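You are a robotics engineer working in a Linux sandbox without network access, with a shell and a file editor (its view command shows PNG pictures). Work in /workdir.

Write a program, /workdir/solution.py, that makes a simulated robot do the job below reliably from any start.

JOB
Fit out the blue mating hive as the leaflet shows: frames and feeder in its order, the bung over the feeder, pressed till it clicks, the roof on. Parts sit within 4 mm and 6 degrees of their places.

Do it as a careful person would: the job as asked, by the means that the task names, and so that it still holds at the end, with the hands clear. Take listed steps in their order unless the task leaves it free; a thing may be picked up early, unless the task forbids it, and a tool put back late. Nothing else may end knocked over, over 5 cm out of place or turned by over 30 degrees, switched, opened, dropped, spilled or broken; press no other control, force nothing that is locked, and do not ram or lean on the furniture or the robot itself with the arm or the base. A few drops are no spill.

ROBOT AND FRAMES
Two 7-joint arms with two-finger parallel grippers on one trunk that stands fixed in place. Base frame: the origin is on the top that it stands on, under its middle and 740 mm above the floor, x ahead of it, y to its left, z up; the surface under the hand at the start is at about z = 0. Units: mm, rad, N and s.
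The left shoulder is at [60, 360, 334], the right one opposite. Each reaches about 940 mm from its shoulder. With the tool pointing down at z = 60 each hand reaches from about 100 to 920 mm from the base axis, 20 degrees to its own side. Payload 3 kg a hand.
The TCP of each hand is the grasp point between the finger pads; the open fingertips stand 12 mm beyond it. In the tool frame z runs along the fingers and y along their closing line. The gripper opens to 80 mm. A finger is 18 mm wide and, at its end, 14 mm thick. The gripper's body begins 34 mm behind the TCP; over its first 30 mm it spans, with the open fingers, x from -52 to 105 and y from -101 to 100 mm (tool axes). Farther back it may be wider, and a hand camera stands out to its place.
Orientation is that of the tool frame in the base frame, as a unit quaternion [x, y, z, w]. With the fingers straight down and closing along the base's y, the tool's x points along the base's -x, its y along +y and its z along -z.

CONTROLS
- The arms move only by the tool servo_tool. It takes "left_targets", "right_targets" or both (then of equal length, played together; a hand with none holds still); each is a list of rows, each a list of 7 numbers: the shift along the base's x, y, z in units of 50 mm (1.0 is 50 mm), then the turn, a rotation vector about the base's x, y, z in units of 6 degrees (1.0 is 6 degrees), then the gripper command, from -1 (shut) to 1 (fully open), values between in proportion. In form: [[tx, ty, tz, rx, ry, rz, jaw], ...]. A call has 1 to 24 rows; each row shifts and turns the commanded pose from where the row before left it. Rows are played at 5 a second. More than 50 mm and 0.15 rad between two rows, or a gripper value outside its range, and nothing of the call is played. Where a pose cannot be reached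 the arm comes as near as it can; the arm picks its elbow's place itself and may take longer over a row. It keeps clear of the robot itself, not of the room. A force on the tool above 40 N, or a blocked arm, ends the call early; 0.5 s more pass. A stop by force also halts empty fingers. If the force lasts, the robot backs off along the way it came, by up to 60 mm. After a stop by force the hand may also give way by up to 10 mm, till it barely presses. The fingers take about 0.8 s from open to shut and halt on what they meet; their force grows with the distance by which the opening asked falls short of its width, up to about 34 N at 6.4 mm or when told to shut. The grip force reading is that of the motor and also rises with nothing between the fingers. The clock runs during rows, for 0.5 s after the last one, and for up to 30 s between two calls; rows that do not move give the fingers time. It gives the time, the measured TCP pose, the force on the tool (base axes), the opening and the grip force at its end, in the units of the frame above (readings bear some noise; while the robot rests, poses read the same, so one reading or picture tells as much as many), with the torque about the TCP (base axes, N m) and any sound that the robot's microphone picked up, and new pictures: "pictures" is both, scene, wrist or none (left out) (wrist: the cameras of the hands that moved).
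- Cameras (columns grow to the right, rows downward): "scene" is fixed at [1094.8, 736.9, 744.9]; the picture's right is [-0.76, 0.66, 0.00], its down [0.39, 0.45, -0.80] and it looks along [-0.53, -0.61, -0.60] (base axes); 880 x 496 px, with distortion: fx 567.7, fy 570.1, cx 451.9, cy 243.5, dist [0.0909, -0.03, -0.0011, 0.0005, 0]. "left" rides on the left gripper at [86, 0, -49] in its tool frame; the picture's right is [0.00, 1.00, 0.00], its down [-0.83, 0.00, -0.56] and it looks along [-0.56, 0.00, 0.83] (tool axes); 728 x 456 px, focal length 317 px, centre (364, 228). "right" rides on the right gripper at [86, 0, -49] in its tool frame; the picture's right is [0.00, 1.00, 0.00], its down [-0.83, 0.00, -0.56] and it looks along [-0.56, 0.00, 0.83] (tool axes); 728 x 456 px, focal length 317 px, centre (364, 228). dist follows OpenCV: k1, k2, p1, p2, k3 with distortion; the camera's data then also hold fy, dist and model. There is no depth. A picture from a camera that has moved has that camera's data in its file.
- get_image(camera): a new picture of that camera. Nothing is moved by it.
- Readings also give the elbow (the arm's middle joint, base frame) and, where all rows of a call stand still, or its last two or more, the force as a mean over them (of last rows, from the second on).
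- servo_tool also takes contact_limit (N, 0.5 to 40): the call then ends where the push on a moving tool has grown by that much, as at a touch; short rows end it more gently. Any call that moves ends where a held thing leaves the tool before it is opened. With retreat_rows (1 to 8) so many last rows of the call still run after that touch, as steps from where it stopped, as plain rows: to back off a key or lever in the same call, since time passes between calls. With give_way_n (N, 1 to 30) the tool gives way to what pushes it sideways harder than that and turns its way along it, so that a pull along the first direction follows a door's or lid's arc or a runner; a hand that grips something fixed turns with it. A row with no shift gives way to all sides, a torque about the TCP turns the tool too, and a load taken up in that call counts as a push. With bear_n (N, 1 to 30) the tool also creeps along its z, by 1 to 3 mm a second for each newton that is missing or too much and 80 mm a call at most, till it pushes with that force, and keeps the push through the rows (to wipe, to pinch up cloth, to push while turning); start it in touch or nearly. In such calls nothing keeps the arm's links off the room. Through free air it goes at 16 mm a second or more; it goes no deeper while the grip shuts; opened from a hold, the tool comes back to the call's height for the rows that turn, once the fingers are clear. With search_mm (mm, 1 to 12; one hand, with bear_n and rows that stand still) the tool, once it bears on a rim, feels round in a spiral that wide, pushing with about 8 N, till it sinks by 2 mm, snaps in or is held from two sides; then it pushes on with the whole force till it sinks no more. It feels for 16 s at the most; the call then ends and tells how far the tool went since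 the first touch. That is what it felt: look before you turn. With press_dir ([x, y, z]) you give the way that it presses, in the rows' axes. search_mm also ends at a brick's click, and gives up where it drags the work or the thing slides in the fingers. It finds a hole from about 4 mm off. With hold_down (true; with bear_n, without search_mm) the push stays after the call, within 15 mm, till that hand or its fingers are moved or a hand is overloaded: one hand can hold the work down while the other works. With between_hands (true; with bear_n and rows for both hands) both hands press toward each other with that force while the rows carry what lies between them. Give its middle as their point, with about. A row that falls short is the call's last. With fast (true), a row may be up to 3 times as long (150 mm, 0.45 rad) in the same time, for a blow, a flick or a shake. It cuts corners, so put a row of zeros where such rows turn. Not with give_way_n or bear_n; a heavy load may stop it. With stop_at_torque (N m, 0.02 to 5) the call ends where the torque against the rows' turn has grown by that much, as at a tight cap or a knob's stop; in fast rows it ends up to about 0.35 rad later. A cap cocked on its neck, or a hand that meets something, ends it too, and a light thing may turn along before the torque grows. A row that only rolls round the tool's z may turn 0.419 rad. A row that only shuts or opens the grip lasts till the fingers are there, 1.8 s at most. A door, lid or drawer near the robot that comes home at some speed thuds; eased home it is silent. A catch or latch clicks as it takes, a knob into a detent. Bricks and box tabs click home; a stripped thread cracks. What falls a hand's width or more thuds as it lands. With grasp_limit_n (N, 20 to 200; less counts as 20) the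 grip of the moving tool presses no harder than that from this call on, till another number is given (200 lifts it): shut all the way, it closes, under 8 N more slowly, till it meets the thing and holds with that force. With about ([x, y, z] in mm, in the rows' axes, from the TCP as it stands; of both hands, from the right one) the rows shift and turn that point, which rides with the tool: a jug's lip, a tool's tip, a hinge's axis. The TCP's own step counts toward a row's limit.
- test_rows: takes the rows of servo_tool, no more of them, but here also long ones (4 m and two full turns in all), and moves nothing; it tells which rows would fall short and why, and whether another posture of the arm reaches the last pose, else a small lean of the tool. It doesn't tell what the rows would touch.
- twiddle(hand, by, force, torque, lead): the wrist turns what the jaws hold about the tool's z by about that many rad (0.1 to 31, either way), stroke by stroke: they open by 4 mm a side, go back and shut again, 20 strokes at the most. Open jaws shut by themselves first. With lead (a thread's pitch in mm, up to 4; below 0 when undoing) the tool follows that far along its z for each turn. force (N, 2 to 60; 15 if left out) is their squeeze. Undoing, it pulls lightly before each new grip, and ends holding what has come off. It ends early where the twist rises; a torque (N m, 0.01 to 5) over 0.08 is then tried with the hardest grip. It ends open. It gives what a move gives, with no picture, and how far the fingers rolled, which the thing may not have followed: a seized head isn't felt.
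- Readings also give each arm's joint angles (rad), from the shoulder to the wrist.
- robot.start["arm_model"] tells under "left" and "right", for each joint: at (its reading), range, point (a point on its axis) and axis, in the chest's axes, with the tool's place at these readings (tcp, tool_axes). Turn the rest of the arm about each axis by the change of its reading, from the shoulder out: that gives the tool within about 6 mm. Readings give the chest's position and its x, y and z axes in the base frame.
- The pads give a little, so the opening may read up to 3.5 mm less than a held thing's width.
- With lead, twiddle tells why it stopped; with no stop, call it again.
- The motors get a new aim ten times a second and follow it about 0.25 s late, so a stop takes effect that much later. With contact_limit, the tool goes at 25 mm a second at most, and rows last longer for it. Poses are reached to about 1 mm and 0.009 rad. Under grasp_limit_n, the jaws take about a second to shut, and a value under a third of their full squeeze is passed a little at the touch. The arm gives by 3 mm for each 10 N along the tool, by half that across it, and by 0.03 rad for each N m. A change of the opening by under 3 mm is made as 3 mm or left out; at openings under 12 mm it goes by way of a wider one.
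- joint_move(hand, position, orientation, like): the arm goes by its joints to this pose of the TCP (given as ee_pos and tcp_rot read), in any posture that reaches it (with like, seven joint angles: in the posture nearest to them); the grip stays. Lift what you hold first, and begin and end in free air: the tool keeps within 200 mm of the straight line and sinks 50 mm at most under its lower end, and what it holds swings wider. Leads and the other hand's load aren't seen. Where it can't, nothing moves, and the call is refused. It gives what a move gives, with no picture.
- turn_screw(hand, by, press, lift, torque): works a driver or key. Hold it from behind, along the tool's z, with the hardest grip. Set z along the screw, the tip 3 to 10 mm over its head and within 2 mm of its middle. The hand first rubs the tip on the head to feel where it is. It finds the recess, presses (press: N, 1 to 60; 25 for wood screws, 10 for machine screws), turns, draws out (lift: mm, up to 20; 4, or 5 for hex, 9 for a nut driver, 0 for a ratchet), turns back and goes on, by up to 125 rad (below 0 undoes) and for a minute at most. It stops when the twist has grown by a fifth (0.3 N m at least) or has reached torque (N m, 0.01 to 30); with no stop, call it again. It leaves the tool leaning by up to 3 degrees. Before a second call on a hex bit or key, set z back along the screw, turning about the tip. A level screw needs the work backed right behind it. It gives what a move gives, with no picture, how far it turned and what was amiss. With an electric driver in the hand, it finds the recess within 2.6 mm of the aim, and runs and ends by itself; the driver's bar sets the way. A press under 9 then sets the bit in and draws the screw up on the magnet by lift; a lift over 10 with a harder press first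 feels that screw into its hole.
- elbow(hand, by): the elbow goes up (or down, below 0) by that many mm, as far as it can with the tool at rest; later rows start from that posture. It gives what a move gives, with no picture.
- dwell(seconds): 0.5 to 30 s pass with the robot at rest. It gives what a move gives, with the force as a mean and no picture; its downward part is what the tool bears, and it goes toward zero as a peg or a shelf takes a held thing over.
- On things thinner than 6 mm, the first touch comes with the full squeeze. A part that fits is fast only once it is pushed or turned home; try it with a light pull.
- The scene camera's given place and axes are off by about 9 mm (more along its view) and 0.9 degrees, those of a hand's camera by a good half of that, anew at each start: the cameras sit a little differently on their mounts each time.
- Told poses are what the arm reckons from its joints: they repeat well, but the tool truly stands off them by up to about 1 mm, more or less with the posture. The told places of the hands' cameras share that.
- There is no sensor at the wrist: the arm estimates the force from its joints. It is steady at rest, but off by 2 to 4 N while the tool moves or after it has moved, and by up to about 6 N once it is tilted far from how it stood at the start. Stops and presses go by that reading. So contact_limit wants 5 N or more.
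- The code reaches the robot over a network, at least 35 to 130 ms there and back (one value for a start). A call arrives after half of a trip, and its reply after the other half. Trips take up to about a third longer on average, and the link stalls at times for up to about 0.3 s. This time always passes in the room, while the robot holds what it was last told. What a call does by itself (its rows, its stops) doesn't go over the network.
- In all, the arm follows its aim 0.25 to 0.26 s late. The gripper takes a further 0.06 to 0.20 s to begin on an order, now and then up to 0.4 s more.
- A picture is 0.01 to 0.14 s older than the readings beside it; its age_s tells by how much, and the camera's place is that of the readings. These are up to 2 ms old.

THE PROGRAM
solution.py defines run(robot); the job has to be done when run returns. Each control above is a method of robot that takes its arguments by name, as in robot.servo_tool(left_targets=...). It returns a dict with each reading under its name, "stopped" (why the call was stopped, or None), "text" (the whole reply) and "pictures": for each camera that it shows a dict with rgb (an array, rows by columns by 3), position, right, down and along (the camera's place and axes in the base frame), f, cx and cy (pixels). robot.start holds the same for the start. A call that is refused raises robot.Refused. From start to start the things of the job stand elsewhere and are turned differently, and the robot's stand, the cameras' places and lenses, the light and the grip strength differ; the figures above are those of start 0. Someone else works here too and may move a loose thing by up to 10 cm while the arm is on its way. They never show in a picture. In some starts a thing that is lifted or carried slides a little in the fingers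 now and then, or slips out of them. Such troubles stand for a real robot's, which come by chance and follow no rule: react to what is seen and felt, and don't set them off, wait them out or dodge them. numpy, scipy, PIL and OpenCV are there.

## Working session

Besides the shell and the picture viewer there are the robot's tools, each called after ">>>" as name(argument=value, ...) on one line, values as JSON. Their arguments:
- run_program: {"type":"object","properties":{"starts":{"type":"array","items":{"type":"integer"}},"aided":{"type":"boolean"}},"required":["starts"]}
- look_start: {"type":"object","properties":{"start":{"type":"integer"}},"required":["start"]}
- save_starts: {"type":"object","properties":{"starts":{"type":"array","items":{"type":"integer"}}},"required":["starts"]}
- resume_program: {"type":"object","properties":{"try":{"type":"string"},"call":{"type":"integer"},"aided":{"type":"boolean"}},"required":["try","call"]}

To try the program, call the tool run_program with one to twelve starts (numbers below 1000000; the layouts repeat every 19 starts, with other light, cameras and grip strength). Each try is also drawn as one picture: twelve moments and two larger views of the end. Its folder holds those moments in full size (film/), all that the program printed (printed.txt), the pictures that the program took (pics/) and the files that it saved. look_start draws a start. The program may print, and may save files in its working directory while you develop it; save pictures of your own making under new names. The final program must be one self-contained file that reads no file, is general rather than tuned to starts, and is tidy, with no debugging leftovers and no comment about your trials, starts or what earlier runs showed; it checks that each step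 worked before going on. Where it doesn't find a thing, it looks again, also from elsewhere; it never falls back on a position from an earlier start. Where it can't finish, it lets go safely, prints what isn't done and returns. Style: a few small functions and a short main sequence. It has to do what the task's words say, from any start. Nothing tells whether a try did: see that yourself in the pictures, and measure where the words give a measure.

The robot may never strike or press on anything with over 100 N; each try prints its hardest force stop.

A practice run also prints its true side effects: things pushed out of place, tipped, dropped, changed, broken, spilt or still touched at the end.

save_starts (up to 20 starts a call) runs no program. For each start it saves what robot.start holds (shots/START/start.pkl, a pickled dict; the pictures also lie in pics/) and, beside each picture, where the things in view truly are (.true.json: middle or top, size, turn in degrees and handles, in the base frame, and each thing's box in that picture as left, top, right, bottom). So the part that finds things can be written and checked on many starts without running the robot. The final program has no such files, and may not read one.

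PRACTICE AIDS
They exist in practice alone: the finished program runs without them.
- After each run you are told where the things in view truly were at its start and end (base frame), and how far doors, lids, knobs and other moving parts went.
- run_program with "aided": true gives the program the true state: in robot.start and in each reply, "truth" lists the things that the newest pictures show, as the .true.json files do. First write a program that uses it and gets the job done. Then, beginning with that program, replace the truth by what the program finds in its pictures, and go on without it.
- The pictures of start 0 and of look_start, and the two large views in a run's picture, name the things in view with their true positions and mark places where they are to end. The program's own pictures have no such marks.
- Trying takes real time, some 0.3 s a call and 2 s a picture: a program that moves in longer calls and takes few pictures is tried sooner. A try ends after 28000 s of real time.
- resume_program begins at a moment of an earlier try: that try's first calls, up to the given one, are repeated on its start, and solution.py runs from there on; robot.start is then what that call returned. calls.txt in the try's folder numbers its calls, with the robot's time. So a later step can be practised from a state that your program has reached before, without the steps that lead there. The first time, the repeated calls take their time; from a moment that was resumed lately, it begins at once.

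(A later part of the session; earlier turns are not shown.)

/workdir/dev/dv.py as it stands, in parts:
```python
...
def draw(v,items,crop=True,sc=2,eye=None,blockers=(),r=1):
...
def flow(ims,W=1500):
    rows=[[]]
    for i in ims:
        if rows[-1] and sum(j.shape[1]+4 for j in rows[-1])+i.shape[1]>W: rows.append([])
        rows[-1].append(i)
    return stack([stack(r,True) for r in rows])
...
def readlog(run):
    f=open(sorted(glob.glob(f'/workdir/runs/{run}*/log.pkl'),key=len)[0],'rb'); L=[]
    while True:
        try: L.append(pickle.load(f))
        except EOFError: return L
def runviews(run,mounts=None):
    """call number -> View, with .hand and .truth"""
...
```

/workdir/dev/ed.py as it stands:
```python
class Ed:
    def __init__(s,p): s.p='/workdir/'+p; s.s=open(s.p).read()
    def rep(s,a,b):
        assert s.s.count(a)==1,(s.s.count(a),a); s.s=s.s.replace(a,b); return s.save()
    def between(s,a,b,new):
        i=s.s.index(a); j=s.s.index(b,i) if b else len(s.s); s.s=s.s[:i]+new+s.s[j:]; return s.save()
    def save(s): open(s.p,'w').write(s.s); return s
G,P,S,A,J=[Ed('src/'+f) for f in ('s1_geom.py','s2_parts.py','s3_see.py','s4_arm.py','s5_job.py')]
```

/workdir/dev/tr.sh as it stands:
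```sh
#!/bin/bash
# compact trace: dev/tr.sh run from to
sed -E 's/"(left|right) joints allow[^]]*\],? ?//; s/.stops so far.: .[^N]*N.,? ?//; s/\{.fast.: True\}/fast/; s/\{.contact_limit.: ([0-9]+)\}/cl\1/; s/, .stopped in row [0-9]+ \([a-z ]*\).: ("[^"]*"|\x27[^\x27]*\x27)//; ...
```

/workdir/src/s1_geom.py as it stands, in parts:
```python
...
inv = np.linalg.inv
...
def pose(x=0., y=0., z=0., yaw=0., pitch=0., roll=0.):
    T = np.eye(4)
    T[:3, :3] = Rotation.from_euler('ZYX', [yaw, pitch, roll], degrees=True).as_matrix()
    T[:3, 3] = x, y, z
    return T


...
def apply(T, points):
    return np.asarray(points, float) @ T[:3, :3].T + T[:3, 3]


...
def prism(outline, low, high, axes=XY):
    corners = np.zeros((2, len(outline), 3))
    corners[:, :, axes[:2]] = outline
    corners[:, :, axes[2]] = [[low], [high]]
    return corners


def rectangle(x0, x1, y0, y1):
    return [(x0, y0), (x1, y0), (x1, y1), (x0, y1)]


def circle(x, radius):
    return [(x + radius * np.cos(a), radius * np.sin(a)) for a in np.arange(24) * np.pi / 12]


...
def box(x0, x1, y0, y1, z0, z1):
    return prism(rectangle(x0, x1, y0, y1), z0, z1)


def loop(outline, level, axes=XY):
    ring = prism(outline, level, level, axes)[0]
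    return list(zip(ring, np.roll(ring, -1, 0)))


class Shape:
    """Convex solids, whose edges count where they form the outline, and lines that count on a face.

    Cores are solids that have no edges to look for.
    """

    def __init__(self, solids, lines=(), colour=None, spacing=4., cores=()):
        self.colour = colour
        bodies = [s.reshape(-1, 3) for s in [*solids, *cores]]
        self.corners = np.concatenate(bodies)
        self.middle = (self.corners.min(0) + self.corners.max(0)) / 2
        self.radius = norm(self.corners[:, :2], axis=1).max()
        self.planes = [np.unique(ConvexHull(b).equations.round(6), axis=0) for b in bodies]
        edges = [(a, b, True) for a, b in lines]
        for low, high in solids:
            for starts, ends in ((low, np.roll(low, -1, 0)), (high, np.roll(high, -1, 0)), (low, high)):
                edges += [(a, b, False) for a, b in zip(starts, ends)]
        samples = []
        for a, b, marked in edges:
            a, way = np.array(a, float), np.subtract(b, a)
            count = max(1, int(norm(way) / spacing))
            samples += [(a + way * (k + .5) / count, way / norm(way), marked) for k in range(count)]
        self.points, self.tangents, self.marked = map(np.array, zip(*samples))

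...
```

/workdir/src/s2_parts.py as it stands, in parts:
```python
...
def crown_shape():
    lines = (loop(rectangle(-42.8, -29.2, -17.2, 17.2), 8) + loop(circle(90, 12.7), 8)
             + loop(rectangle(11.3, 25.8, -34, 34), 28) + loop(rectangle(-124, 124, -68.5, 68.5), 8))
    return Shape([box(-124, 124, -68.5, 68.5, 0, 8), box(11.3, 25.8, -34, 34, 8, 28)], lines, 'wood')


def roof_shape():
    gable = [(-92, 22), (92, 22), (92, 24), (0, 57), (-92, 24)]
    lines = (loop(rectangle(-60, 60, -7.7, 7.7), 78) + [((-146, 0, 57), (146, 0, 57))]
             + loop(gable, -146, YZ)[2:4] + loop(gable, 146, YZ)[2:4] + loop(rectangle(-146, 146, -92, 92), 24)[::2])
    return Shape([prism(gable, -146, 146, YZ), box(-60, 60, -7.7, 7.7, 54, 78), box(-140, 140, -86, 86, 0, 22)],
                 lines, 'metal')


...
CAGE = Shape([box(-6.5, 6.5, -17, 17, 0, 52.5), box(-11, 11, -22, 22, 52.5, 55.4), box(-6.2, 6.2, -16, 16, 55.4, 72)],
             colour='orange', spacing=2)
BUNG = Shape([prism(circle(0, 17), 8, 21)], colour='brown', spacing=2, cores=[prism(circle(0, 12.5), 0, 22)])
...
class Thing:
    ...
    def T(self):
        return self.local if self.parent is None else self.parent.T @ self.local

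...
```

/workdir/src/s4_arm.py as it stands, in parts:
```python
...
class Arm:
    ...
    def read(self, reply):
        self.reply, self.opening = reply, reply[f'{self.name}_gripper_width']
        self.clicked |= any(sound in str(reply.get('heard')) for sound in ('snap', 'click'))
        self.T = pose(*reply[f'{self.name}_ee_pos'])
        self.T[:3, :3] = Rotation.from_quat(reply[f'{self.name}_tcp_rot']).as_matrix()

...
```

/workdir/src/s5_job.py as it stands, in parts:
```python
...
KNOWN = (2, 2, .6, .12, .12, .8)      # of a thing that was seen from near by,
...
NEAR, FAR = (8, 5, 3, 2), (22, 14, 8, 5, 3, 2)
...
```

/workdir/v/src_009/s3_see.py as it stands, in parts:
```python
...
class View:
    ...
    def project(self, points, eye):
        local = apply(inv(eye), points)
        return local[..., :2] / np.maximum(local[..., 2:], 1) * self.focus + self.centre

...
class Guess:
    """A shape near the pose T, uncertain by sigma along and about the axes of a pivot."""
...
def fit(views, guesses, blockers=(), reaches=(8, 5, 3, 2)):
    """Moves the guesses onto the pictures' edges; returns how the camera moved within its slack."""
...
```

```bash
cd /workdir; cat v/t42.py; cat dev/dv.py | head -80; ls runs/ | tail -30; W=200 dev/tr.sh 010_start43 280 350
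```

```text
exec(open('dev/dv.py').read())
import re
def lineups(run,n):
    t=open(glob.glob(f'runs/{run}*/trace.txt')[0]).read().split(f'#{n} ')[1].split('\n#')[0]
    return [(m[1],pose(*map(float,m[2].split()))) for m in re.finditer(r'(?:line_up|seated) (\w+) \d+/\d+ \[([^\]]*)\]',t)]
if __name__=='__main__':
    run=sys.argv[1]; S=pickle.load(open(glob.glob('runs/'+sys.argv[2])[0],'rb')); V=runviews(run,dict(zip(('left','right'),[m for m,_ in S['arms']]))); ims=[]
    for n in map(int,sys.argv[3].split(',')):
        U=lineups(run,n); names=sys.argv[4].split(',')
        im=draw(V[n],[(SH[k],T) for k,(_,T) in zip(names,U)],sc=2,r=1.2,crop=False); c=eval(sys.argv[5]) if len(sys.argv)>5 else (0,728,0,456)
        ims.append(im[2*c[2]:2*c[3],2*c[0]:2*c[1]])
    cv2.imwrite('v/a.png',flow(ims))
# dev helpers on top of the solution's source parts
import sys,json,glob,pickle,time,os
for _f in sorted(glob.glob('/workdir/src/s[1-9]*.py')): exec(compile(open(_f).read(),_f,'exec'))
np.set_printoptions(suppress=True,linewidth=200,precision=2)
def loadpic(f):
    j=json.load(open(f[:-4]+'.json')); j['rgb']=cv2.imread(f)[...,::-1]; return j
CAMERA=pose(86,0,-49,90,0,-34.3)
def mkview(j,mount=np.eye(4),opening=80):
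    told=pose(*j['position']); told[:3,:3]=Rotation.from_matrix(np.array([j['right'],j['down'],j['along']]).T).as_matrix()
    return View(j,told@inv(CAMERA),CAMERA@mount,opening)
def loadviews(run,mounts=None,opening=80,first=False):
    V={}
    for f in sorted(glob.glob(f'{run}/pics/*.png')):
        n,h=f.split('/')[-1][:-4].split('_')
        if h=='scene' or (n=='000' and not first): continue
        v=mkview(loadpic(f),mounts[h] if mounts else np.eye(4),opening); v.hand=h; V[int(n),h[0]]=v
    return V
def mounts0():
    cal=pickle.load(open('/workdir/runs/003_start0/cal.pkl','rb'))
    return {h:twist(np.r_[x[:3],np.degrees(x[3:6])]) for h,x in cal.items()}
def untwist(T): return step_between(np.eye(4),T)
def draw(v,items,crop=True,sc=2,eye=None,blockers=(),r=1):
    eye=v.eye if eye is None else eye
    im=cv2.resize((255*(v.rgb[...,::-1]/255)**.7).astype(np.uint8),None,fx=sc,fy=sc,interpolation=cv2.INTER_CUBIC); A=[np.zeros((0,2))]
    for k,(sh,T) in enumerate(items):
        i,px,n,o=visible_edges(v,eye,sh,T,[*items[:k],*items[k+1:],*blockers]); A.append(px)
        for p in px: cv2.circle(im,tuple(((p+.5)*sc*16-8).astype(int)),int(16*r),[(255,255,0),(255,0,255),(0,255,0)][k%3],-1,cv2.LINE_AA,4)
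    A=np.vstack(A)
    if crop and len(A):
        a=np.maximum(A.min(0)-12,0)*sc; b=(A.max(0)+12)*sc; im=im[int(a[1]):int(b[1]),int(a[0]):int(b[0])]
    return im
def stack(ims,horiz=False):
    if horiz: return stack([i.transpose(1,0,2) for i in ims]).transpose(1,0,2)
    w=max(i.shape[1] for i in ims)
    return np.vstack([np.pad(i,((0,4),(0,w-i.shape[1]),(0,0))) for i in ims])
def flow(ims,W=1500):
    rows=[[]]
    for i in ims:
        if rows[-1] and sum(j.shape[1]+4 for j in rows[-1])+i.shape[1]>W: rows.append([])
        rows[-1].append(i)
    return stack([stack(r,True) for r in rows])
def ortho(v,T,ex,ey,o,xr,yr,sc,grid=10,eye=None):
    X,Y=np.meshgrid(np.arange(xr[0],xr[1],1/sc),np.arange(yr[1],yr[0],-1/sc))
    uv=v.project(apply(T,np.array(o)+X[...,None]*np.array(ex)+Y[...,None]*np.array(ey)),v.eye if eye is None else eye).astype(np.float32)
    im=cv2.remap(np.ascontiguousarray(v.rgb[...,::-1]),uv[...,0],uv[...,1],cv2.INTER_CUBIC).clip(0,255)
    im=(255*(im/255.)**.7).astype(np.uint8); g=im.copy()
    for x in range(int(np.ceil(xr[0]/grid))*grid,int(xr[1]),grid):
        c=int(round((x-xr[0])*sc)); cv2.line(g,(c,0),(c,im.shape[0]),(0,255,255),1)
        if sc*grid>35 or x%(2*grid)==0:
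            for q in (im,g): cv2.putText(q,str(x),(c+1,10),0,.35,(0,255,0),1)
    for y in range(int(np.ceil(yr[0]/grid))*grid,int(yr[1]),grid):
        c=int(round((yr[1]-y)*sc)); cv2.line(g,(0,c),(im.shape[1],c),(0,255,255),1)
        for q in (im,g): cv2.putText(q,str(y),(0,c-1),0,.35,(0,255,0),1)
    return cv2.addWeighted(im,.72,g,.28,0)
EX,EY,EZ=np.eye(3)
def truth(start):
    """true poses (my origins) of a layout"""
    T={}
    for c in ('scene','left','right'):
        for t in json.load(open(f'/workdir/shots/{start%19}/pics/000_{c}.true.json'))['things']:
            T[t['name'],tuple(t['centre'])]=t
    out=[]
    for (n,c),t in T.items():
        P=pose(c[0],c[1],t['foot_top_z'][0],t['yaw'])
        if n=='hive body': out.append(('hive',P@pose(y=9)))
        elif n=='floor slide': out.append(('slide',P@pose(y=-42)))
        elif n=='entrance block': out.append(('block',pose(c[0],c[1],10,t['yaw'])@pose(y=5)))
        elif 'frame' in n: out.append(({'y':'yellow','b':'brown','f':'green'}[n[0]],raised(P,94)))
        elif n=='crown board': out.append(('crown',P))
        elif n=='queen cage': out.append(('cage',P))
        elif n=='cork bung': out+=[('bung',P),('stand',pose(c[0],c[1],0,t['yaw']-90)@pose(50))]
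        elif n=='hive roof': out.append(('roof',pose(c[0],c[1],10,t['yaw'])))
    return out
SH=dict(hive=hive_shape(),slide=SLIDE,block=BLOCK,yellow=frame_shape('yellow',16),brown=frame_shape('brown',16),green=frame_shape('green',24),crown=crown_shape(),cage=CAGE,bung=BUNG,stand=STAND,roof=roof_shape())
def loadsets():
    out=[]
    for st,k,rgb,T,eye in pickle.load(open('/workdir/v/sets.pkl','rb')):
        out.append((st,k,View(dict(rgb=rgb,f=317,cx=364,cy=228),T,inv(T)@eye,80)))
    return out
TURN=dict(hive=180,slide=360,block=360,yellow=180,brown=180,green=180,crown=360,cage=180,bung=1,stand=360,roof=180)
007_start1
007_start6
007_start9
008_start0
008_start12
008_start18
008_start5
009_start19
009_start20
009_start21
009_start22
009_start23
009_start26
009_start31
009_start34
010_start38
010_start39
010_start40
010_start41
010_start42
010_start43
010_start44
010_start45
010_start46
010_start47
010_start48
010_start49
011_start49
012_start49
013_start40
#280 t447 insert>travel l13 [375.5 337.7 279.1 1 -0.3 -0.1] F [2.7 0.3 -1.2] w 17.2 
#281 insert>line_up PIC left
 line_up green 29/56 [375.9 337.7 275.3 91 0.1 0.4] moved [0 -0.9 0.6 0.6 0 0]
 line_up blue 488/514 [377.4 247 0.1 91.5 0.1 0.1] moved [-0.5 -0.5 0 0 0.1 0]
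 rel [90.1 -0.4 275.5 -0.5 0 0.3]
 line_up green 43/58 [375.6 337.6 275.9 91.2 0.1 0.9] moved [-0.1 -0.6 1.2 1 0 0.1]
 line_up blue 488/514 [377.4 246.4 0.2 91.6 0.3 0.2] moved [-1 -0.5 0.1 0.1 0.2 0]
 rel [89.9 0.1 276.2 -0.4 -0.1 0.7]
#282 t449 insert>move l7 [375.3 337.3 176.8 1.6 -0.8 -0.2] F [0.1 -0.8 0.4] w 17.2 
#283 insert>line_up PIC left
 line_up green 45/57 [375.7 337.2 173.2 91.7 0.3 0.4] moved [0 -0.3 -0.4 -0.1 0 0]
 line_up blue 274/338 [377.2 247 0.3 91.6 0.3 0.2] moved [0.6 0.2 0.1 0 0 0]
 rel [89.4 -0.5 173.4 0.1 0 0.2]
 line_up green 41/58 [373.4 337.2 175.4 91.7 0.3 2.3] moved [0 2.1 1.8 1.9 0 -0.1]
 line_up blue 273/336 [377.2 246.9 0.2 91.6 0.3 0.2] moved [0.5 0.1 0.1 0 0 0]
 rel [89.4 1.9 175.6 0.1 0 2.1]
#284 t450 insert>move l2 [374.7 337.8 165.5 1.6 -0.9 -0.2] F [-0.3 0.6 0.4] w 17.2 
#285 t452 insert>feel l8 cl9 [374.1 337.8 156.9 1.4 -0.9 -0.2] F [-1.1 0.9 -1.2] w 17.2 {'stopped': "r8 TOUCH"}
#286 t454 insert>feel l3 cl9 [374.1 337.8 156.4 1.3 -0.9 -0.2] F [-0.1 0.2 -0.6] w 17.2 {'stopped': "r3 TOUCH"}
#287 t455 insert>feel l3 cl12 [374.5 337.8 154.8 1.5 -0.7 -0.2] F [-5.3 2.5 4.1] w 17.2 
#288 t456 let_go>release>fingers l1 [374.5 337.8 154.7 1.5 -0.6 -0.2] F [0.4 0.8 -2.4] w 23.2 
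#289 t457 let_go>move l4 [375.4 337.9 222.7 1.5 -1.3 -0.4] F [0.5 1.5 -0.7] w 23.2 
#290 seated PIC left
 seated green 91/100 [374.3 337.2 151.1 91.6 0.3 0.3] moved [-0.5 0.8 1.3 0.1 0 0]
 seated blue 407/434 [377.2 246.9 0.3 91.5 0.2 0.2] moved [-0.1 0.1 0.1 0 -0.1 -0.1]
 rel [89.8 1 151.2 0.1 0.1 0.1]
 seated green 75/100 [373.4 337 155.9 91.7 0.3 -0.1] moved [-0.7 1.7 -1.9 -0.2 0 0.1]
 seated blue 403/430 [377.2 246.9 0.4 91.5 0.2 0.2] moved [-0.1 0 0.2 0 -0.1 -0.1]
 rel [89.6 1.9 155.8 0.2 0.1 -0.2]
=== 8 crown board from call 290
#291 t461 take>travel l12 fast [601.3 538.4 92.3 6.1 0 0.3] F [0.5 -0.1 0.6] w 36.2 
#292 take PIC left
 put take crown board [603.4 520.6 9.8 97.1 -0.1 0] mark 0.89
#293 t462 take>move l2 [601.1 538.9 68.2 7.1 -0.2 -0.1] F [2.1 0.1 1] w 36.2 
#294 t464 take>feel l8 cl9 [601 538.8 33.5 7.1 0 0.3] F [0.5 1.3 0.4] w 36.2 
#295 t465 take>fingers l1 [601 538.9 33.5 7.1 0.5 0.1] F [-0.6 1 -0.1] w 15.7 
#296 t466 take l3 [600.7 538.9 56.9 7.1 0.4 0.3] F [1.3 -0.1 -1.9] w 15.7 
#297 t471 insert>travel l18 [377.9 267 273.7 1.7 0.3 -0.3] F [1.3 1.1 -1.4] w 15.7 
#298 insert>line_up PIC left
 line_up wood 182/219 [378.6 248.4 250.5 91.8 0.4 -0.1] moved [0 0 0.3 0 0 0.1]
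 line_up blue 382/413 [376.5 246.2 0 91.4 0.2 0.1] moved [-0.7 0.7 -0.3 0 0 -0.1]
 rel [1.1 -1.5 250.4 0.4 0.1 -0.3]
 line_up wood 184/220 [378.6 248.5 250.4 91.9 0.4 -0.1] moved [0.1 0 0.2 0 0.1 0.2]
 line_up blue 381/411 [376.5 245.9 -0.1 91.5 0.4 0.1] moved [-0.9 0.7 -0.5 0 0.1 0]
 rel [0.9 -1.5 250.5 0.4 0.1 -0.3]
#299 t473 insert>move l6 [376.3 264.8 191.9 1.3 0.5 -0.1] F [-1.6 0.6 -1.6] w 15.7 
#300 insert>line_up PIC left
 line_up wood 196/219 [376.7 246.3 168.6 91.4 0.2 -0.1] moved [0 0.1 0 0 0 0.1]
 line_up blue 225/285 [376.8 246.4 -0.2 91.4 0.3 0.1] moved [0.2 -0.3 -0.2 0 0 0]
 rel [-0.9 0.5 168.8 0 -0.1 -0.2]
 line_up wood 195/221 [376.7 246.4 168.5 91.5 0.2 -0.1] moved [0.1 0.1 -0.1 0 0.1 0.1]
 line_up blue 239/284 [376.9 247 -1.1 91.4 0.1 0.1] moved [0.8 -0.4 -1.2 -0.1 -0.2 0]
 rel [-0.9 0.4 169.6 0 0.2 -0.2]
#301 t474 insert>move l2 [376.9 266.1 182.6 1.3 0.9 -0.3] F [-0.4 0 -0.2] w 15.7 
#302 t476 insert>feel l6 cl9 [377 265.7 174.5 1.3 0.5 0] F [-0.3 1.2 -1.8] w 15.7 
#303 t476 let_go>release>fingers l1 [377.1 265.6 174.6 1.3 0.5 0] F [-0.4 1.1 -0.4] w 35.8 
#304 t478 let_go>move l4 [376.4 265.5 244.8 1.3 0.5 -0.1] F [0.3 0.7 -0.1] w 35.8 
#305 seated PIC left
 seated wood 299/320 [377.2 246.7 149.9 91.5 0.1 0.1] moved [-0.4 -0.1 0.1 0 -0.1 0.1]
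 seated blue 501/523 [376.5 246.3 -0.2 91.5 0.2 0.1] moved [-0.1 0.3 0 0 0 0.1]
 rel [-0.2 -0.4 150.1 0 -0.1 0]
 seated wood 188/296 [376.4 246.1 154.9 91.3 1.5 -0.1] moved [-1 0.7 -1.9 -0.2 1.2 -0.1]
 seated blue 429/454 [376.5 246.5 -0.1 91.5 0.2 0.1] moved [0.1 0.2 0.1 0 0 0.1]
 rel [-1.1 0.4 155 -0.2 1.2 -0.1]
=== 9 queen cage from call 305
#306 t482 take>travel l18 fast [569.8 -47.4 140.1 -176.4 0.3 0] F [0.8 2.5 -1] w 31.7 
#307 take PIC left
 put take queen cage [566.7 -47.9 12.4 93.5 -0.1 -0.1] mark 0.87
#308 t484 take>move l2 [566.1 -48.7 117.9 -176.6 0.1 -0.5] F [0.8 1.4 -0.2] w 31.7 
#309 t486 take>feel l8 cl9 [566.5 -47.5 82.7 -176.4 0 0.1] F [1.4 1.5 0.5] w 31.7 
#310 t487 take>fingers l1 [566.5 -47.5 82.6 -176.4 0 0.1] F [1.3 1.5 0.5] w 12.2 
#311 t488 take l3 [566.5 -47.4 106 -176.4 0 0.1] F [2.3 1.2 -0.5] w 12.2 
#312 t492 insert>travel l16 [378.1 210.7 266 -178.6 -0.3 0.3] F [-0.3 0.5 -1.5] w 12.2 
#313 insert>line_up PIC left
 line_up orange 70/76 [378.6 210.3 196.5 91.4 0.4 0.3] moved [0 -0.8 0.7 0.1 0 0]
 line_up wood 241/268 [376.5 246.5 149.5 91.4 0.2 0.1] moved [-0.4 0.3 -0.3 0 -0.1 -0.1]
 rel [-36.4 -1.1 46.9 -0.1 0.2 0.2]
 line_up orange 73/74 [377.5 210.2 196.6 91.4 0.4 1.3] moved [0 0.4 0.8 1.1 0.1 0]
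 line_up wood 235/276 [376.7 246.5 149.4 91.2 0 0.1] moved [-0.4 0 -0.4 0 -0.2 -0.3]
 rel [-36.3 0 47.1 0.2 0.4 1.2]
#314 t493 insert>move l3 [376.8 210.9 236.3 -178.6 -0.3 0.3] F [-0.5 0.1 -0.9] w 12.2 
#315 insert>line_up PIC left
 line_up orange 66/76 [377.6 210.5 167 91.4 0.4 0.4] moved [0 -0.2 0.2 0.1 0 0]
 line_up wood 202/240 [376.6 246.8 149.4 91.4 0.1 0.1] moved [0.3 -0.2 -0.1 0 0 0]
 rel [-36.4 0 17.5 -0.1 0.3 0.2]
 line_up orange 71/74 [375.9 210.4 166.8 91.4 0.4 1.6] moved [-0.1 1.4 -0.1 1.3 0.1 0]
 line_up wood 203/240 [377.5 246.8 149.5 91.5 0 0.4] moved [0.2 -1 0 0.3 -0.1 0]
 rel [-36.3 2.6 17.2 -0.1 0.4 1.1]
#316 t494 insert>move l2 [378.3 210.6 230.6 -178.6 0.8 -0.4] F [-0.7 0.5 -0.1] w 12.2 
#317 t496 insert>feel l8 cl9 [378.3 210.5 227 -178.6 1.1 0] F [-0.2 0.7 0.2] w 12.2 {'stopped': "r6 TOUCH"}
#318 t497 insert>move l2 [377.5 211.3 236 -178.6 0.3 -0.2] F [0.5 2.1 -2.2] w 12.2 
#319 insert>line_up PIC left
 line_up orange 72/74 [377.5 211.5 166.6 91.4 -0.1 0.9] moved [0 0 0.1 0.1 0 0]
 line_up wood 197/232 [377.5 246.7 149.6 91.4 0 0.4] moved [0 0 0.1 0 0 0]
 rel [-35.2 1 17 0 -0.1 0.5]
 line_up orange 69/74 [377.6 211.6 166.9 91.4 -0.2 1.1] moved [0.1 -0.1 0.5 0.2 0 0]
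 line_up wood 195/232 [377.5 246.7 149.7 91.4 -0.1 0.5] moved [0 0 0.2 0 -0.1 -0.1]
 rel [-35.1 0.9 17.3 0 -0.1 0.6]
#320 t498 insert>move l2 [377 210.9 230.1 -178.6 1.1 0] F [0 2.1 -0.8] w 12.2 
#321 t500 insert>feel l8 cl9 [376.6 210.7 224.4 -178.6 1 0] F [-0.8 -1.1 0.2] w 12.2 {'stopped': "r7 TOUCH"}
#322 t501 insert>move l2 [378 211.2 236.3 -178.3 0.6 -0.2] F [-1.1 0.8 -3] w 12.2 
#323 insert>line_up PIC left
 line_up orange 72/74 [378.1 211.4 167.1 91.7 -0.1 0.8] moved [0 0.1 0.2 0.1 0 0]
 line_up wood 204/232 [376.9 246.6 149.6 91.4 0 0.4] moved [-0.1 0.5 0 -0.1 0 0]
 rel [-35.2 -0.2 17.5 0.3 -0.1 0.5]
 line_up orange 73/74 [378.2 211.5 167.2 91.7 -0.1 0.9] moved [0 0 0.4 0.2 0 0]
 line_up wood 205/232 [377.1 246.7 149.6 91.4 -0.1 0.2] moved [0 0.4 0 -0.3 -0.1 0]
 rel [-35.3 -0.3 17.7 0.3 -0.1 0.7]
#324 t502 insert>move l2 [378.3 210.3 230.5 -178.7 1.3 0] F [-0.2 0.9 -1.3] w 12.2 
#325 t504 insert>feel l8 cl9 [378.8 209.6 226.6 -178.9 1.1 -0.2] F [0.3 0.5 -0.2] w 12.2 {'stopped': "r6 TOUCH"}
#326 t505 insert>move l2 [376.7 210.9 236.2 -178.2 0.8 0.1] F [0.2 -0.4 -0.7] w 12.2 
#327 insert>line_up PIC left
 line_up orange 68/74 [377.2 210.7 167.2 91.8 0.2 0.8] moved [0 -0.1 0.2 0.2 0 0]
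 line_up wood 196/229 [376.8 246.7 149.8 91.5 0 0.3] moved [0.1 0.2 0.2 -0.1 0 0.1]
 rel [-36 0.6 17.5 0.4 0.3 0.5]
 line_up orange 73/76 [377.5 210.7 167.8 91.9 0.2 1] moved [0 -0.4 0.8 0.3 0 0]
 line_up wood 199/230 [376.9 246.9 149.9 91.5 0 0.1] moved [0.3 0 0.3 -0.3 0 0.1]
 rel [-36.1 0.4 18 0.4 0.3 0.9]
#328 t506 insert>move l2 [375.7 209.5 230.1 -178.7 1.3 -0.2] F [1.1 -0.2 0.1] w 12.2 
#329 t508 insert>feel l8 cl9 [375.6 209.9 218.5 -178.9 1.2 -0.4] F [0.5 2.4 2] w 12.2 
#330 t511 insert>feel l12 cl9 [376.2 210.7 175.6 -178.4 1.3 0.1] F [-1 1.8 3] w 12.2 
#331 t512 let_go>release>fingers l1 [376.1 210.7 175.6 -178.4 1.4 0] F [0 0.7 -1.4] w 32.2 
#332 t514 let_go>move l4 [376.1 210.4 244.4 -178.4 1.4 0.1] F [0.3 0.7 -1.5] w 32.2 
#333 seated PIC left
 seated orange 63/68 [377.1 210.3 105.3 91.7 0 0.2] moved [-0.4 0.3 0 -0.2 0 0.3]
 seated wood 224/253 [376.7 246.3 149.8 91.4 0 0.3] moved [-0.4 0.1 0 -0.1 0 0]
 rel [-36 0.3 -44.5 0.3 0 -0.1]
 seated orange 29/71 [377.9 211.3 117.1 91.7 0 0.2] moved [0.5 -0.5 -0.2 -0.1 0 0.2]
 seated wood 226/256 [376.7 246.3 149.8 91.4 0 0.3] moved [-0.4 0.1 0 -0.1 0 0]
 rel [-35 -0.5 -32.7 0.3 0 -0.1]
=== 10 bung from call 333
#334 t523 take>travel l20 fast [477.7 -53.1 102.3 0.5 0 0.1] F [0.5 0.9 -1.7] w 52.2 
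#335 take PIC left
 put take bung [478.3 -52.5 19.4 0.4 0 0] mark 0.90
#336 t524 take>move l2 [478.2 -52.5 77 0.5 0 0.1] F [-0.9 -0.6 -0.2] w 52.2 
#337 t526 take>feel l8 cl9 [478.7 -52.3 42.2 0.5 0 0.1] F [-0.5 1.1 1.9] w 52.2 
#338 t527 take>fingers l1 [478.6 -52.4 42.3 0.5 0 0.1] F [-0.3 1 2.1] w 32.5 
#339 t528 take l3 [478.7 -52.8 66.3 0.5 0 0.1] F [0.4 0.4 -1] w 32.5 
#340 t532 insert>travel l18 [374 336.3 222.5 -28.8 0.2 -0.4] F [-0.8 0.5 0.5] w 32.5 
#341 insert>line_up PIC left
 line_up brown 18/22 [373.5 336.4 200.2 -28.8 -0.2 -0.4] moved [-0.1 0 0.6 0 -0.4 0]
 line_up wood 149/237 [376.7 247.3 150.1 91.1 0 0.2] moved [1 0 0.3 0 0 -0.3]
 rel [89.1 1.7 50 -120 -0.4 -0.3]
 line_up brown 20/22 [374.2 336 200.2 -28.8 -1.9 -0.4] moved [0.7 0 0.6 0 -2.2 0]
 line_up wood 181/247 [377.1 248.9 150.9 91.4 0.1 0] moved [2.5 -0.5 1.1 -0.3 0.1 0]
 rel [87.1 0.7 49.4 -120.3 -1.9 -0.3]
#342 t534 insert>move l3 [375.8 338.8 192.5 -28.4 2.3 0.1] F [0.3 1 -1] w 32.5 
#343 insert>line_up PIC left
 line_up brown 21/22 [375.5 339 170.2 -28.4 0 0.1] moved [0.1 0 0 0 -0.1 0]
 line_up wood 138/182 [377.2 248.9 150.9 91.6 0.1 0] moved [0 -0.1 0 0 0 0.1]
 rel [90.1 -0.7 19.5 -119.9 0 0.2]
 line_up brown 22/22 [376.2 338.6 169.7 -28.4 -1.2 0.1] moved [1 0 -0.5 0 -1.3 0]
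 line_up wood 148/183 [377.2 249 151.2 91.6 0 0.2] moved [0.1 -0.1 0.3 0.2 -0.2 0.1]
 rel [89.6 -1.4 18.4 -119.9 -1.4 0.2]
#344 t535 insert>move l2 [374.8 338.6 185.2 -28.5 3.5 -0.2] F [-0.7 2 0.6] w 32.5 
#345 t536 insert>feel l7 cl9 [375.2 338.7 179.9 -28.5 3.5 -0.2] F [0 2 0] w 32.5 {'stopped': "r6 TOUCH"}
#346 t537 insert>move l2 [374.2 339.4 193.8 -28.5 4 0] F [-0.8 1.2 -1.5] w 32.5 
#347 insert>line_up PIC left
 line_up brown 22/22 [374.2 339.4 171 -28.5 0.5 0] moved [0.2 0 0 0 0 0]
 line_up wood 146/187 [376.9 248.9 151.2 91.5 -0.1 0.3] moved [-0.1 0.3 0 0 0 -0.1]
 rel [90.6 0.5 19.7 -120 0.3 0.1]
 line_up brown 22/22 [374.5 339.3 170.7 -28.5 0.2 0] moved [0.5 0 -0.3 0 -0.4 0]
 line_up wood 138/173 [376.8 249 151.2 91.4 -0.1 0.4] moved [0 0.4 0 0.2 -0.1 -0.1]
 rel [90.4 0.2 19.3 -119.9 -0.3 0.1]
#348 t538 insert>move l2 [373.8 338.7 185.3 -28.5 3.5 -0.2] F [0.8 0.6 0.4] w 32.5 
#349 t540 insert>feel l7 cl9 [374.4 339.3 180 -28.4 3.6 -0.1] F [1.3 0.4 2] w 32.5 {'stopped': "r7 TOUCH"}
#350 t541 insert>move l2 [374.3 338.6 194.2 -28.4 3.6 -0.1] F [-0.4 1.4 -1.8] w 32.5 
```

```bash
cd /workdir; sed -n 80,140p dev/dv.py; cat dev/cmp.py; ls runs/010_start43 | head -30
```

```text
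TURN=dict(hive=180,slide=360,block=360,yellow=180,brown=180,green=180,crown=360,cage=180,bung=1,stand=360,roof=180)
FLOOR=dict(hive=0,slide=10,block=10,yellow=116,brown=116,green=116,crown=10,cage=11,bung=21,stand=0,roof=10)
import zlib
def readlog(run):
    f=open(sorted(glob.glob(f'/workdir/runs/{run}*/log.pkl'),key=len)[0],'rb'); L=[]
    while True:
        try: L.append(pickle.load(f))
        except EOFError: return L
def runviews(run,mounts=None):
    """call number -> View, with .hand and .truth"""
    d=sorted(glob.glob(f'/workdir/runs/{run}*'),key=len)[0]; L=readlog(run); V={}
    if mounts is None:
        S=pickle.load(open(sorted(glob.glob(d+'/state_*.pkl'))[0],'rb')); mounts=dict(zip(('left','right'),[m for m,_ in S['arms']]))
    pics={}
    for f in glob.glob(d+'/pics/*.png'):
        im=np.ascontiguousarray(cv2.imread(f)[...,::-1]); pics[zlib.crc32(im.tobytes())]=im
    for n,(name,args,r) in enumerate(L):
        if name!='get_image': last=r; continue
        h=args['camera']; p=dict(r['pictures'][h]); p['rgb']=pics[p['rgb']]
        T=pose(*last[h+'_ee_pos']); T[:3,:3]=Rotation.from_quat(last[h+'_tcp_rot']).as_matrix()
        v=V[n]=View(p,T,mounts[h],last[h+'_gripper_width']); v.hand=h; v.truth=r.get('truth')
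    return V
def loadkit(f):
    S=pickle.load(open(glob.glob('/workdir/runs/'+f)[0],'rb')); k=Kit()
    while len(k.things)<len(S['things']): k.things.append(Thing('rack',RACK_BAY,0,180))
    for t,(l,p) in zip(k.things,S['things']): t.local,t.parent=l,None if p is None else k.things[p]
    return k
def P6(T): return np.r_[T[:3,3],Rotation.from_matrix(T[:3,:3]).as_euler('ZYX',degrees=True)].round(1)
def show(v,sc=1): return cv2.resize((255*(v.rgb[...,::-1]/255)**.8).astype(np.uint8),None,fx=sc,fy=sc,interpolation=cv2.INTER_CUBIC)
def overviews():
    out=[(st,[v for s,k,v in loadsets() if s==st and k[0]==1]) for st in (5,15,2,10,13,9)]
    for r in sorted(glob.glob('/workdir/runs/*/state_*.pkl')):
        d=r.split('/')[-2]
        if d not in [o[-1] for o in out if len(o)>2]:
            V=runviews(d)
            if 2 in V and 4 in V: out.append((int(d.split('start')[1]),[V[2],V[4]],d))
    return [o[:2] for o in out]
class Replay:
    class Refused(Exception): pass
    def __init__(s,run):
        d=sorted(glob.glob(f'/workdir/runs/{run}*'),key=len)[0]; s.L=readlog(run); s.n=0; s.pics={}
        for f in glob.glob(d+'/pics/*.png'):
            im=np.ascontiguousarray(cv2.imread(f)[...,::-1]); s.pics[zlib.crc32(im.tobytes())]=im
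        s.start=s.L[0][2]
    def __getattr__(s,name):
        def call(**a):
            s.n+=1; nm,args,r=s.L[s.n]
            if nm!=name: raise EOFError(f'replay diverged at {s.n}')
            return {**r,'pictures':{c:{**p,'rgb':s.pics[p['rgb']]} for c,p in r['pictures'].items()}}
        return call
# trace with truth: python3 dev/cmp.py run from to words
exec(open('dev/dv.py').read())
import subprocess,re
run,a,b,words=sys.argv[1],int(sys.argv[2]),int(sys.argv[3]),sys.argv[4].split(',')
L=readlog(run); lines=subprocess.run(['dev/tr.sh',run,str(a),str(b)],capture_output=True,text=True,env={**os.environ,'W':'140'}).stdout.splitlines()
prev=None
for i,l in enumerate(lines):
    m=re.match(r'#(\d+) t\d',l); l=l.replace("'stopped': ",'')
    if m:
        n=int(m[1]); r=L[n][2]; h='left' if L[n][1].get('left_targets') else 'right'
        t=[(t['name'][:5],*map(int,t['centre']),int(t['yaw']),t['tilt']) for t in r.get('truth',[]) if any(w in t['name'] for w in words) and norm(np.subtract(t['centre'],r[h+'_ee_pos'])[:2])<(20 if 'frame' in t['name'] else 200)]
        l=re.sub(r' t\d+ ',' ',l); l=re.sub(r' w [\d.]+','',l)
        if t!=prev: l+=' '+str(t).replace(',','').replace("'",'')
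        prev=t
    elif 'PIC' in l: l=l.split()[0]+' PIC'
    print(re.sub(r'moved.*','',l))
calls.txt
film
film.png
log.pkl
pics
printed.txt
solution.py
state_0_32.pkl
state_10_333.pkl
state_1_97.pkl
state_2_119.pkl
state_3_134.pkl
state_4_226.pkl
state_5_241.pkl
state_6_257.pkl
state_7_273.pkl
state_8_290.pkl
state_9_305.pkl
trace.txt
```

```bash
cd /workdir; export OMP_NUM_THREADS=1; cat > v/t50.py <<'E'
exec(open('dev/dv.py').read())
import re
feat=loop(rectangle(-42.8,-29.2,-17.2,17.2),8)+loop(circle(90,12.7),8)
hand=loop(rectangle(11.3,25.8,-34,34),28)
plate=box(-124,124,-68.5,68.5,0,8); H=box(11.3,25.8,-34,34,8,28)
VAR=dict(old=crown_shape(),feat=Shape([],feat,'wood',2,[plate,H]),hand=Shape([],feat+hand,'wood',2,[plate,H]))
rng=np.random.default_rng(0); R={k:[] for k in VAR}
for d in sorted(glob.glob('runs/010_*')+glob.glob('runs/009_*')):
    run=d.split('/')[1]; t=open(d+'/trace.txt').read(); V=None
    for m in re.finditer(r'#(\d+) \S*line_up PIC \w+\n\s+line_up (orange|brown) \d+/\d+ \[([^\]]*)\].*\n\s+line_up wood',t):
        V=V or runviews(run); v=V[int(m[1])]
        tr={x['name']:x for x in v.truth}
        if 'crown board' not in tr: continue
        c=tr['crown board']; T=pose(*c['centre'][:2],150,c['yaw'])
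        held=(CAGE if m[2]=='orange' else BUNG, pose(*map(float,m[3].split())))
        p=[-36,0,8] if m[2]=='orange' else [90,0,8]
        row=[]
        for k,sh in VAR.items():
            e=rng.normal(0,1,3); g=Guess(sh,T@pose(e[0],e[1],0,.3*e[2]),KNOWN); fit([v],[g],[held],(12,*NEAR))
            err=apply(inv(T),apply(g.T,p))-p; R[k].append(np.r_[err,g.support,m[2]=='brown',held[1][2,3]]); 
for k,r in R.items():
    r=np.array(r)
    for b in (0,1):
        q=r[r[:,4]==b]; print(k,'bung' if b else 'cage',len(q),'mean',q[:,:4].mean(0),'sd',q[:,:4].std(0),'max',abs(q[:,:3]).max(0),'minsup %.2f'%q[:,3].min())
E
time python3 v/t50.py; python3 - <<'E'
import pickle
exec(open('/workdir/dev/dv.py').read())
L=readlog('010_start43'); print(L[341][2]['truth'][:3])
E
```

```text
old cage 42 mean [-0.13 -0.11 -0.04  0.84] sd [0.43 0.47 0.24 0.07] max [1.28 1.07 0.46] minsup 0.68
old bung 39 mean [-0.02 -0.23  0.11  0.73] sd [0.61 0.65 0.15 0.09] max [1.74 1.61 0.43] minsup 0.50
feat cage 42 mean [ 0.07 -0.28  0.07  0.86] sd [0.35 0.59 0.11 0.05] max [0.74 1.61 0.24] minsup 0.72
feat bung 39 mean [ 0.35 -0.24 -0.05  0.58] sd [0.97 0.92 0.2  0.11] max [2.89 3.86 0.38] minsup 0.41
hand cage 42 mean [-0.54 -0.15 -0.    0.6 ] sd [0.43 0.83 0.21 0.08] max [1.49 2.64 0.45] minsup 0.44
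hand bung 39 mean [-0.24  0.07  0.13  0.58] sd [0.64 0.79 0.2  0.09] max [2.04 2.48 0.55] minsup 0.37
[{'name': 'hive body', 'centre': [386.0, 248.0, 79.0], 'size': [268.0, 174.0, 157.0], 'yaw': 91.0, 'tilt': 0, 'foot_top_z': [0.0, 157.0]}, {'name': 'floor slide', 'centre': [413.0, 248.0, 31.0], 'size': [151.0, 176.0, 22.0], 'yaw': 91.0, 'tilt': 0, 'foot_top_z': [20.0, 42.0]}, {'name': 'entrance block', 'centre': [459.0, 319.0, 54.0], 'size': [78.0, 49.0, 20.0], 'yaw': 91.0, 'tilt': 0, 'foot_top_z': [44.0, 64.0]}]
real	0m19.238s
user	0m17.376s
sys	0m0.962s
```

```bash
cd /workdir; export OMP_NUM_THREADS=1; cat > v/t51.py <<'E'
exec(open('dev/dv.py').read())
import re
feat=loop(rectangle(-42.8,-29.2,-17.2,17.2),8)+loop(circle(90,12.7),8)
plate=box(-124,124,-68.5,68.5,0,8); H=box(11.3,25.8,-34,34,8,28)
sh=Shape([],feat,'wood',2,[plate,H]); ims=[]
for d in sorted(glob.glob('runs/010_*'))[:12]:
    run=d.split('/')[1]; t=open(d+'/trace.txt').read(); V=None
    for m in list(re.finditer(r'#(\d+) \S*line_up PIC \w+\n\s+line_up (brown) \d+/\d+ \[([^\]]*)\].*\n\s+line_up wood',t))[:2]:
        V=V or runviews(run); v=V[int(m[1])]
        tr={x['name']:x for x in v.truth}
        c=tr['crown board']; T=pose(*c['centre'][:2],150,c['yaw'])
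        held=(BUNG, pose(*map(float,m[3].split())))
        im=draw(v,[(sh,T),held],crop=False,sc=3,r=.9); p=v.project(apply(T,[90,0,20]),v.eye).astype(int)
        ims.append(im[3*(p[1]-62):3*(p[1]+52),3*(p[0]-60):3*(p[0]+60)])
cv2.imwrite('v/a.png',flow(ims[:12]))
E
python3 v/t51.py
```

```text
(no output)
```

View /workdir/v/a.png

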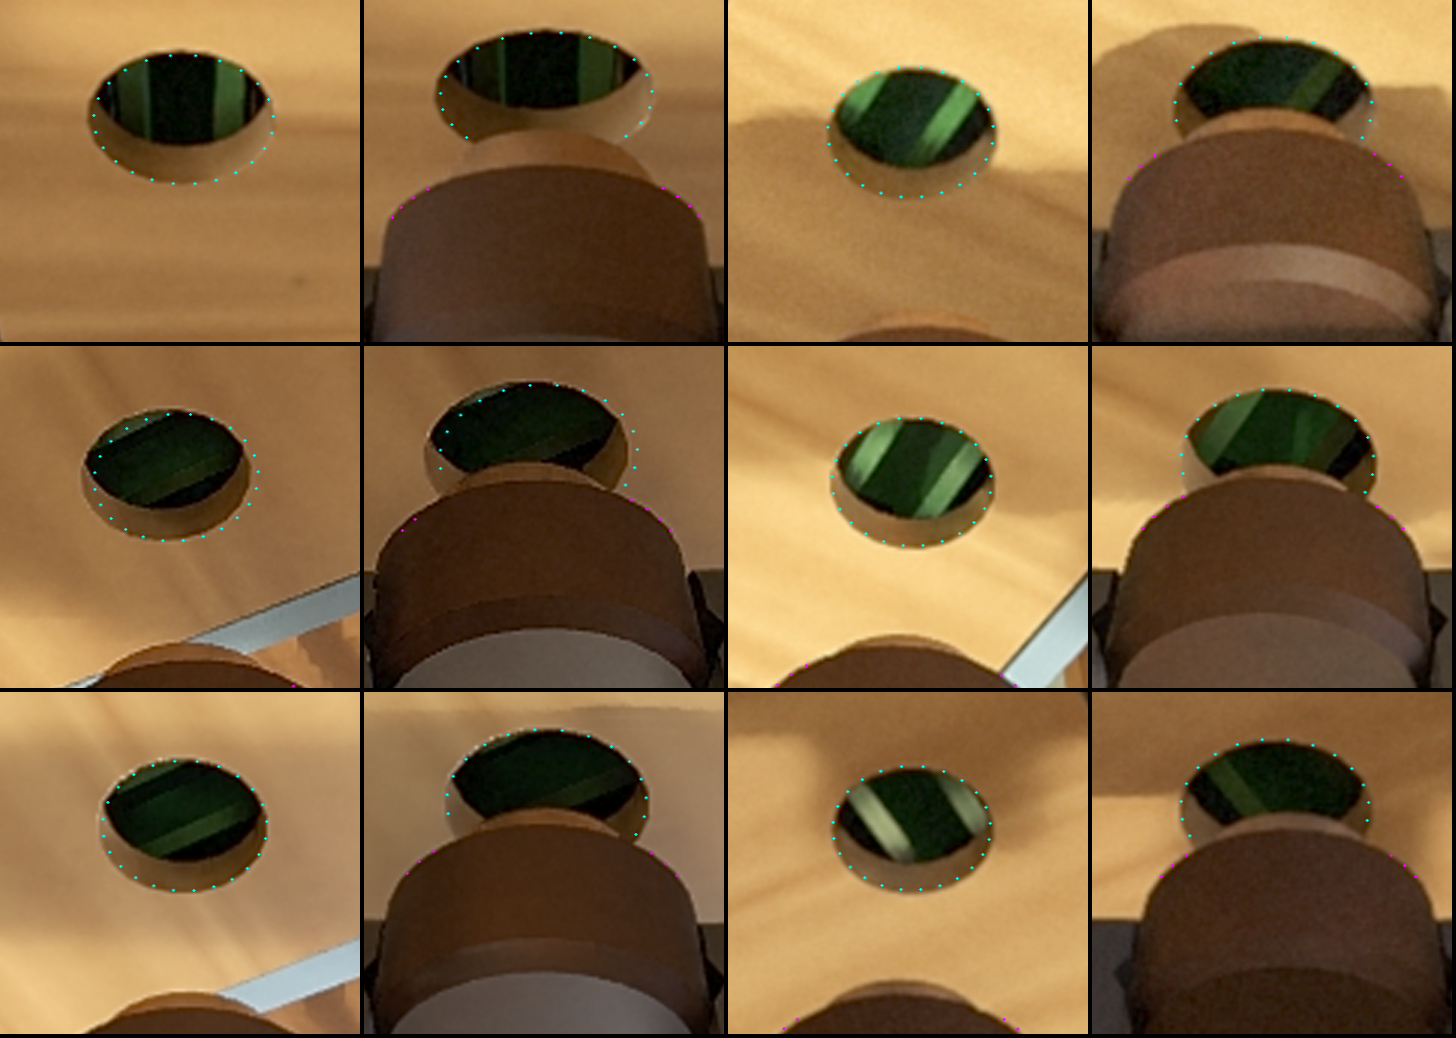

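```bash
cd /workdir; export OMP_NUM_THREADS=1; cat > v/e1.py <<'E'
exec(open('dev/ed.py').read())
G.rep('''    Cores are solids that have no edges to look for.
    """

    def __init__(self, solids, lines=(), colour=None, spacing=4., cores=()):''','''    Cores are solids that have no edges to look for but the given rims.
    """

    def __init__(self, solids, lines=(), colour=None, spacing=4., cores=(), rims=()):''')
G.rep("edges = [(a, b, True) for a, b in lines]\n","edges = [(a, b, True) for a, b in lines] + [(a, b, False) for a, b in rims]\n")
G.rep('''def roof_shape''' if False else "class Shape:","class Shape:")
E
python3 v/e1.py; grep -n "def roof_shape" src/*.py
cat > v/e2.py <<'E'
exec(open('dev/ed.py').read())
P.rep('''def roof_shape''','''def fitted_crown_shape():
    """In the hive the board's outer edges cannot be told from the hive's, so its two openings stand for it."""
    slot, hole = rectangle(-42.8, -29.2, -17.2, 17.2), circle(90, 12.7)
    ring = [prism([a[:2], b[:2], d[:2], c[:2]], 0, 8) for (a, b), (c, d) in zip(loop(hole, 0), loop(circle(90, 25), 0))]
    bars = [box(*xs, -68.5, 68.5, 0, 8) for xs in ((-124, -42.8), (-29.2, 76), (104, 124))]
    rails = [box(-124, 124, *ys, 0, 8) for ys in ((-68.5, -17.2), (17.2, 68.5))]
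    return Shape([], colour='wood', spacing=1.5, cores=[*ring, *bars, *rails, box(11.3, 25.8, -34, 34, 8, 28)],
                 rims=[edge for outline in (slot, hole) for z in (0, 8) for edge in loop(outline, z)])


def roof_shape''')
E
python3 v/e2.py
cat > v/t50.py <<'E'
exec(open('dev/dv.py').read())
import re
VAR=dict(old=crown_shape(),new=fitted_crown_shape())
rng=np.random.default_rng(0); R={k:[] for k in VAR}
for d in sorted(glob.glob('runs/010_*')+glob.glob('runs/009_*')):
    run=d.split('/')[1]; t=open(d+'/trace.txt').read(); V=None
    for m in re.finditer(r'#(\d+) \S*line_up PIC \w+\n\s+line_up (orange|brown) \d+/\d+ \[([^\]]*)\].*\n\s+line_up wood',t):
        V=V or runviews(run); v=V[int(m[1])]
        tr={x['name']:x for x in v.truth}
        if 'crown board' not in tr: continue
        c=tr['crown board']; T=pose(*c['centre'][:2],150,c['yaw'])
        held=(CAGE if m[2]=='orange' else BUNG, pose(*map(float,m[3].split())))
        p=[-36,0,8] if m[2]=='orange' else [90,0,8]
        for k,sh in VAR.items():
            E=[]
            for _ in range(3):
                e=rng.normal(0,1.3,3); g=Guess(sh,T@pose(e[0],e[1],0,.3*e[2]),KNOWN); fit([v],[g],[held],(12,*NEAR))
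                E.append(apply(inv(T),apply(g.T,p))-p)
            R[k].append(np.r_[E[0],g.support,m[2]=='brown',np.ptp(E,axis=0)[:2].max(),g.sought]); 
for k,r in R.items():
    r=np.array(r)
    for b in (0,1):
        q=r[r[:,4]==b]; print(k,'bung' if b else 'cage',len(q),'mean',q[:,:4].mean(0),'sd',q[:,:4].std(0),'max',abs(q[:,:3]).max(0),'minsup %.2f'%q[:,3].min(),'spread',np.percentile(q[:,5],[50,90,100]),'n',q[:,6].min())
E
time python3 v/t50.py
```

```text
src/s2_parts.py:28:def roof_shape():
old cage 42 mean [-0.17 -0.13 -0.01  0.83] sd [0.35 0.48 0.22 0.07] max [1.32 1.08 0.46] minsup 0.67 spread [0.37 0.78 1.23] n 281.0
old bung 39 mean [-0.05 -0.1   0.1   0.74] sd [0.66 0.82 0.16 0.08] max [1.72 2.68 0.5 ] minsup 0.57 spread [0.76 2.   3.02] n 104.0
new cage 42 mean [ 0.06 -0.23  0.1   0.81] sd [0.43 0.72 0.11 0.08] max [1.1  1.53 0.31] minsup 0.64 spread [0.37 0.7  2.84] n 52.0
new bung 39 mean [ 0.23  0.07 -0.03  0.66] sd [1.03 0.64 0.23 0.11] max [2.45 1.37 0.53] minsup 0.44 spread [0.72 1.92 3.81] n 26.0
real	0m24.753s
user	0m24.007s
sys	0m0.716s
```

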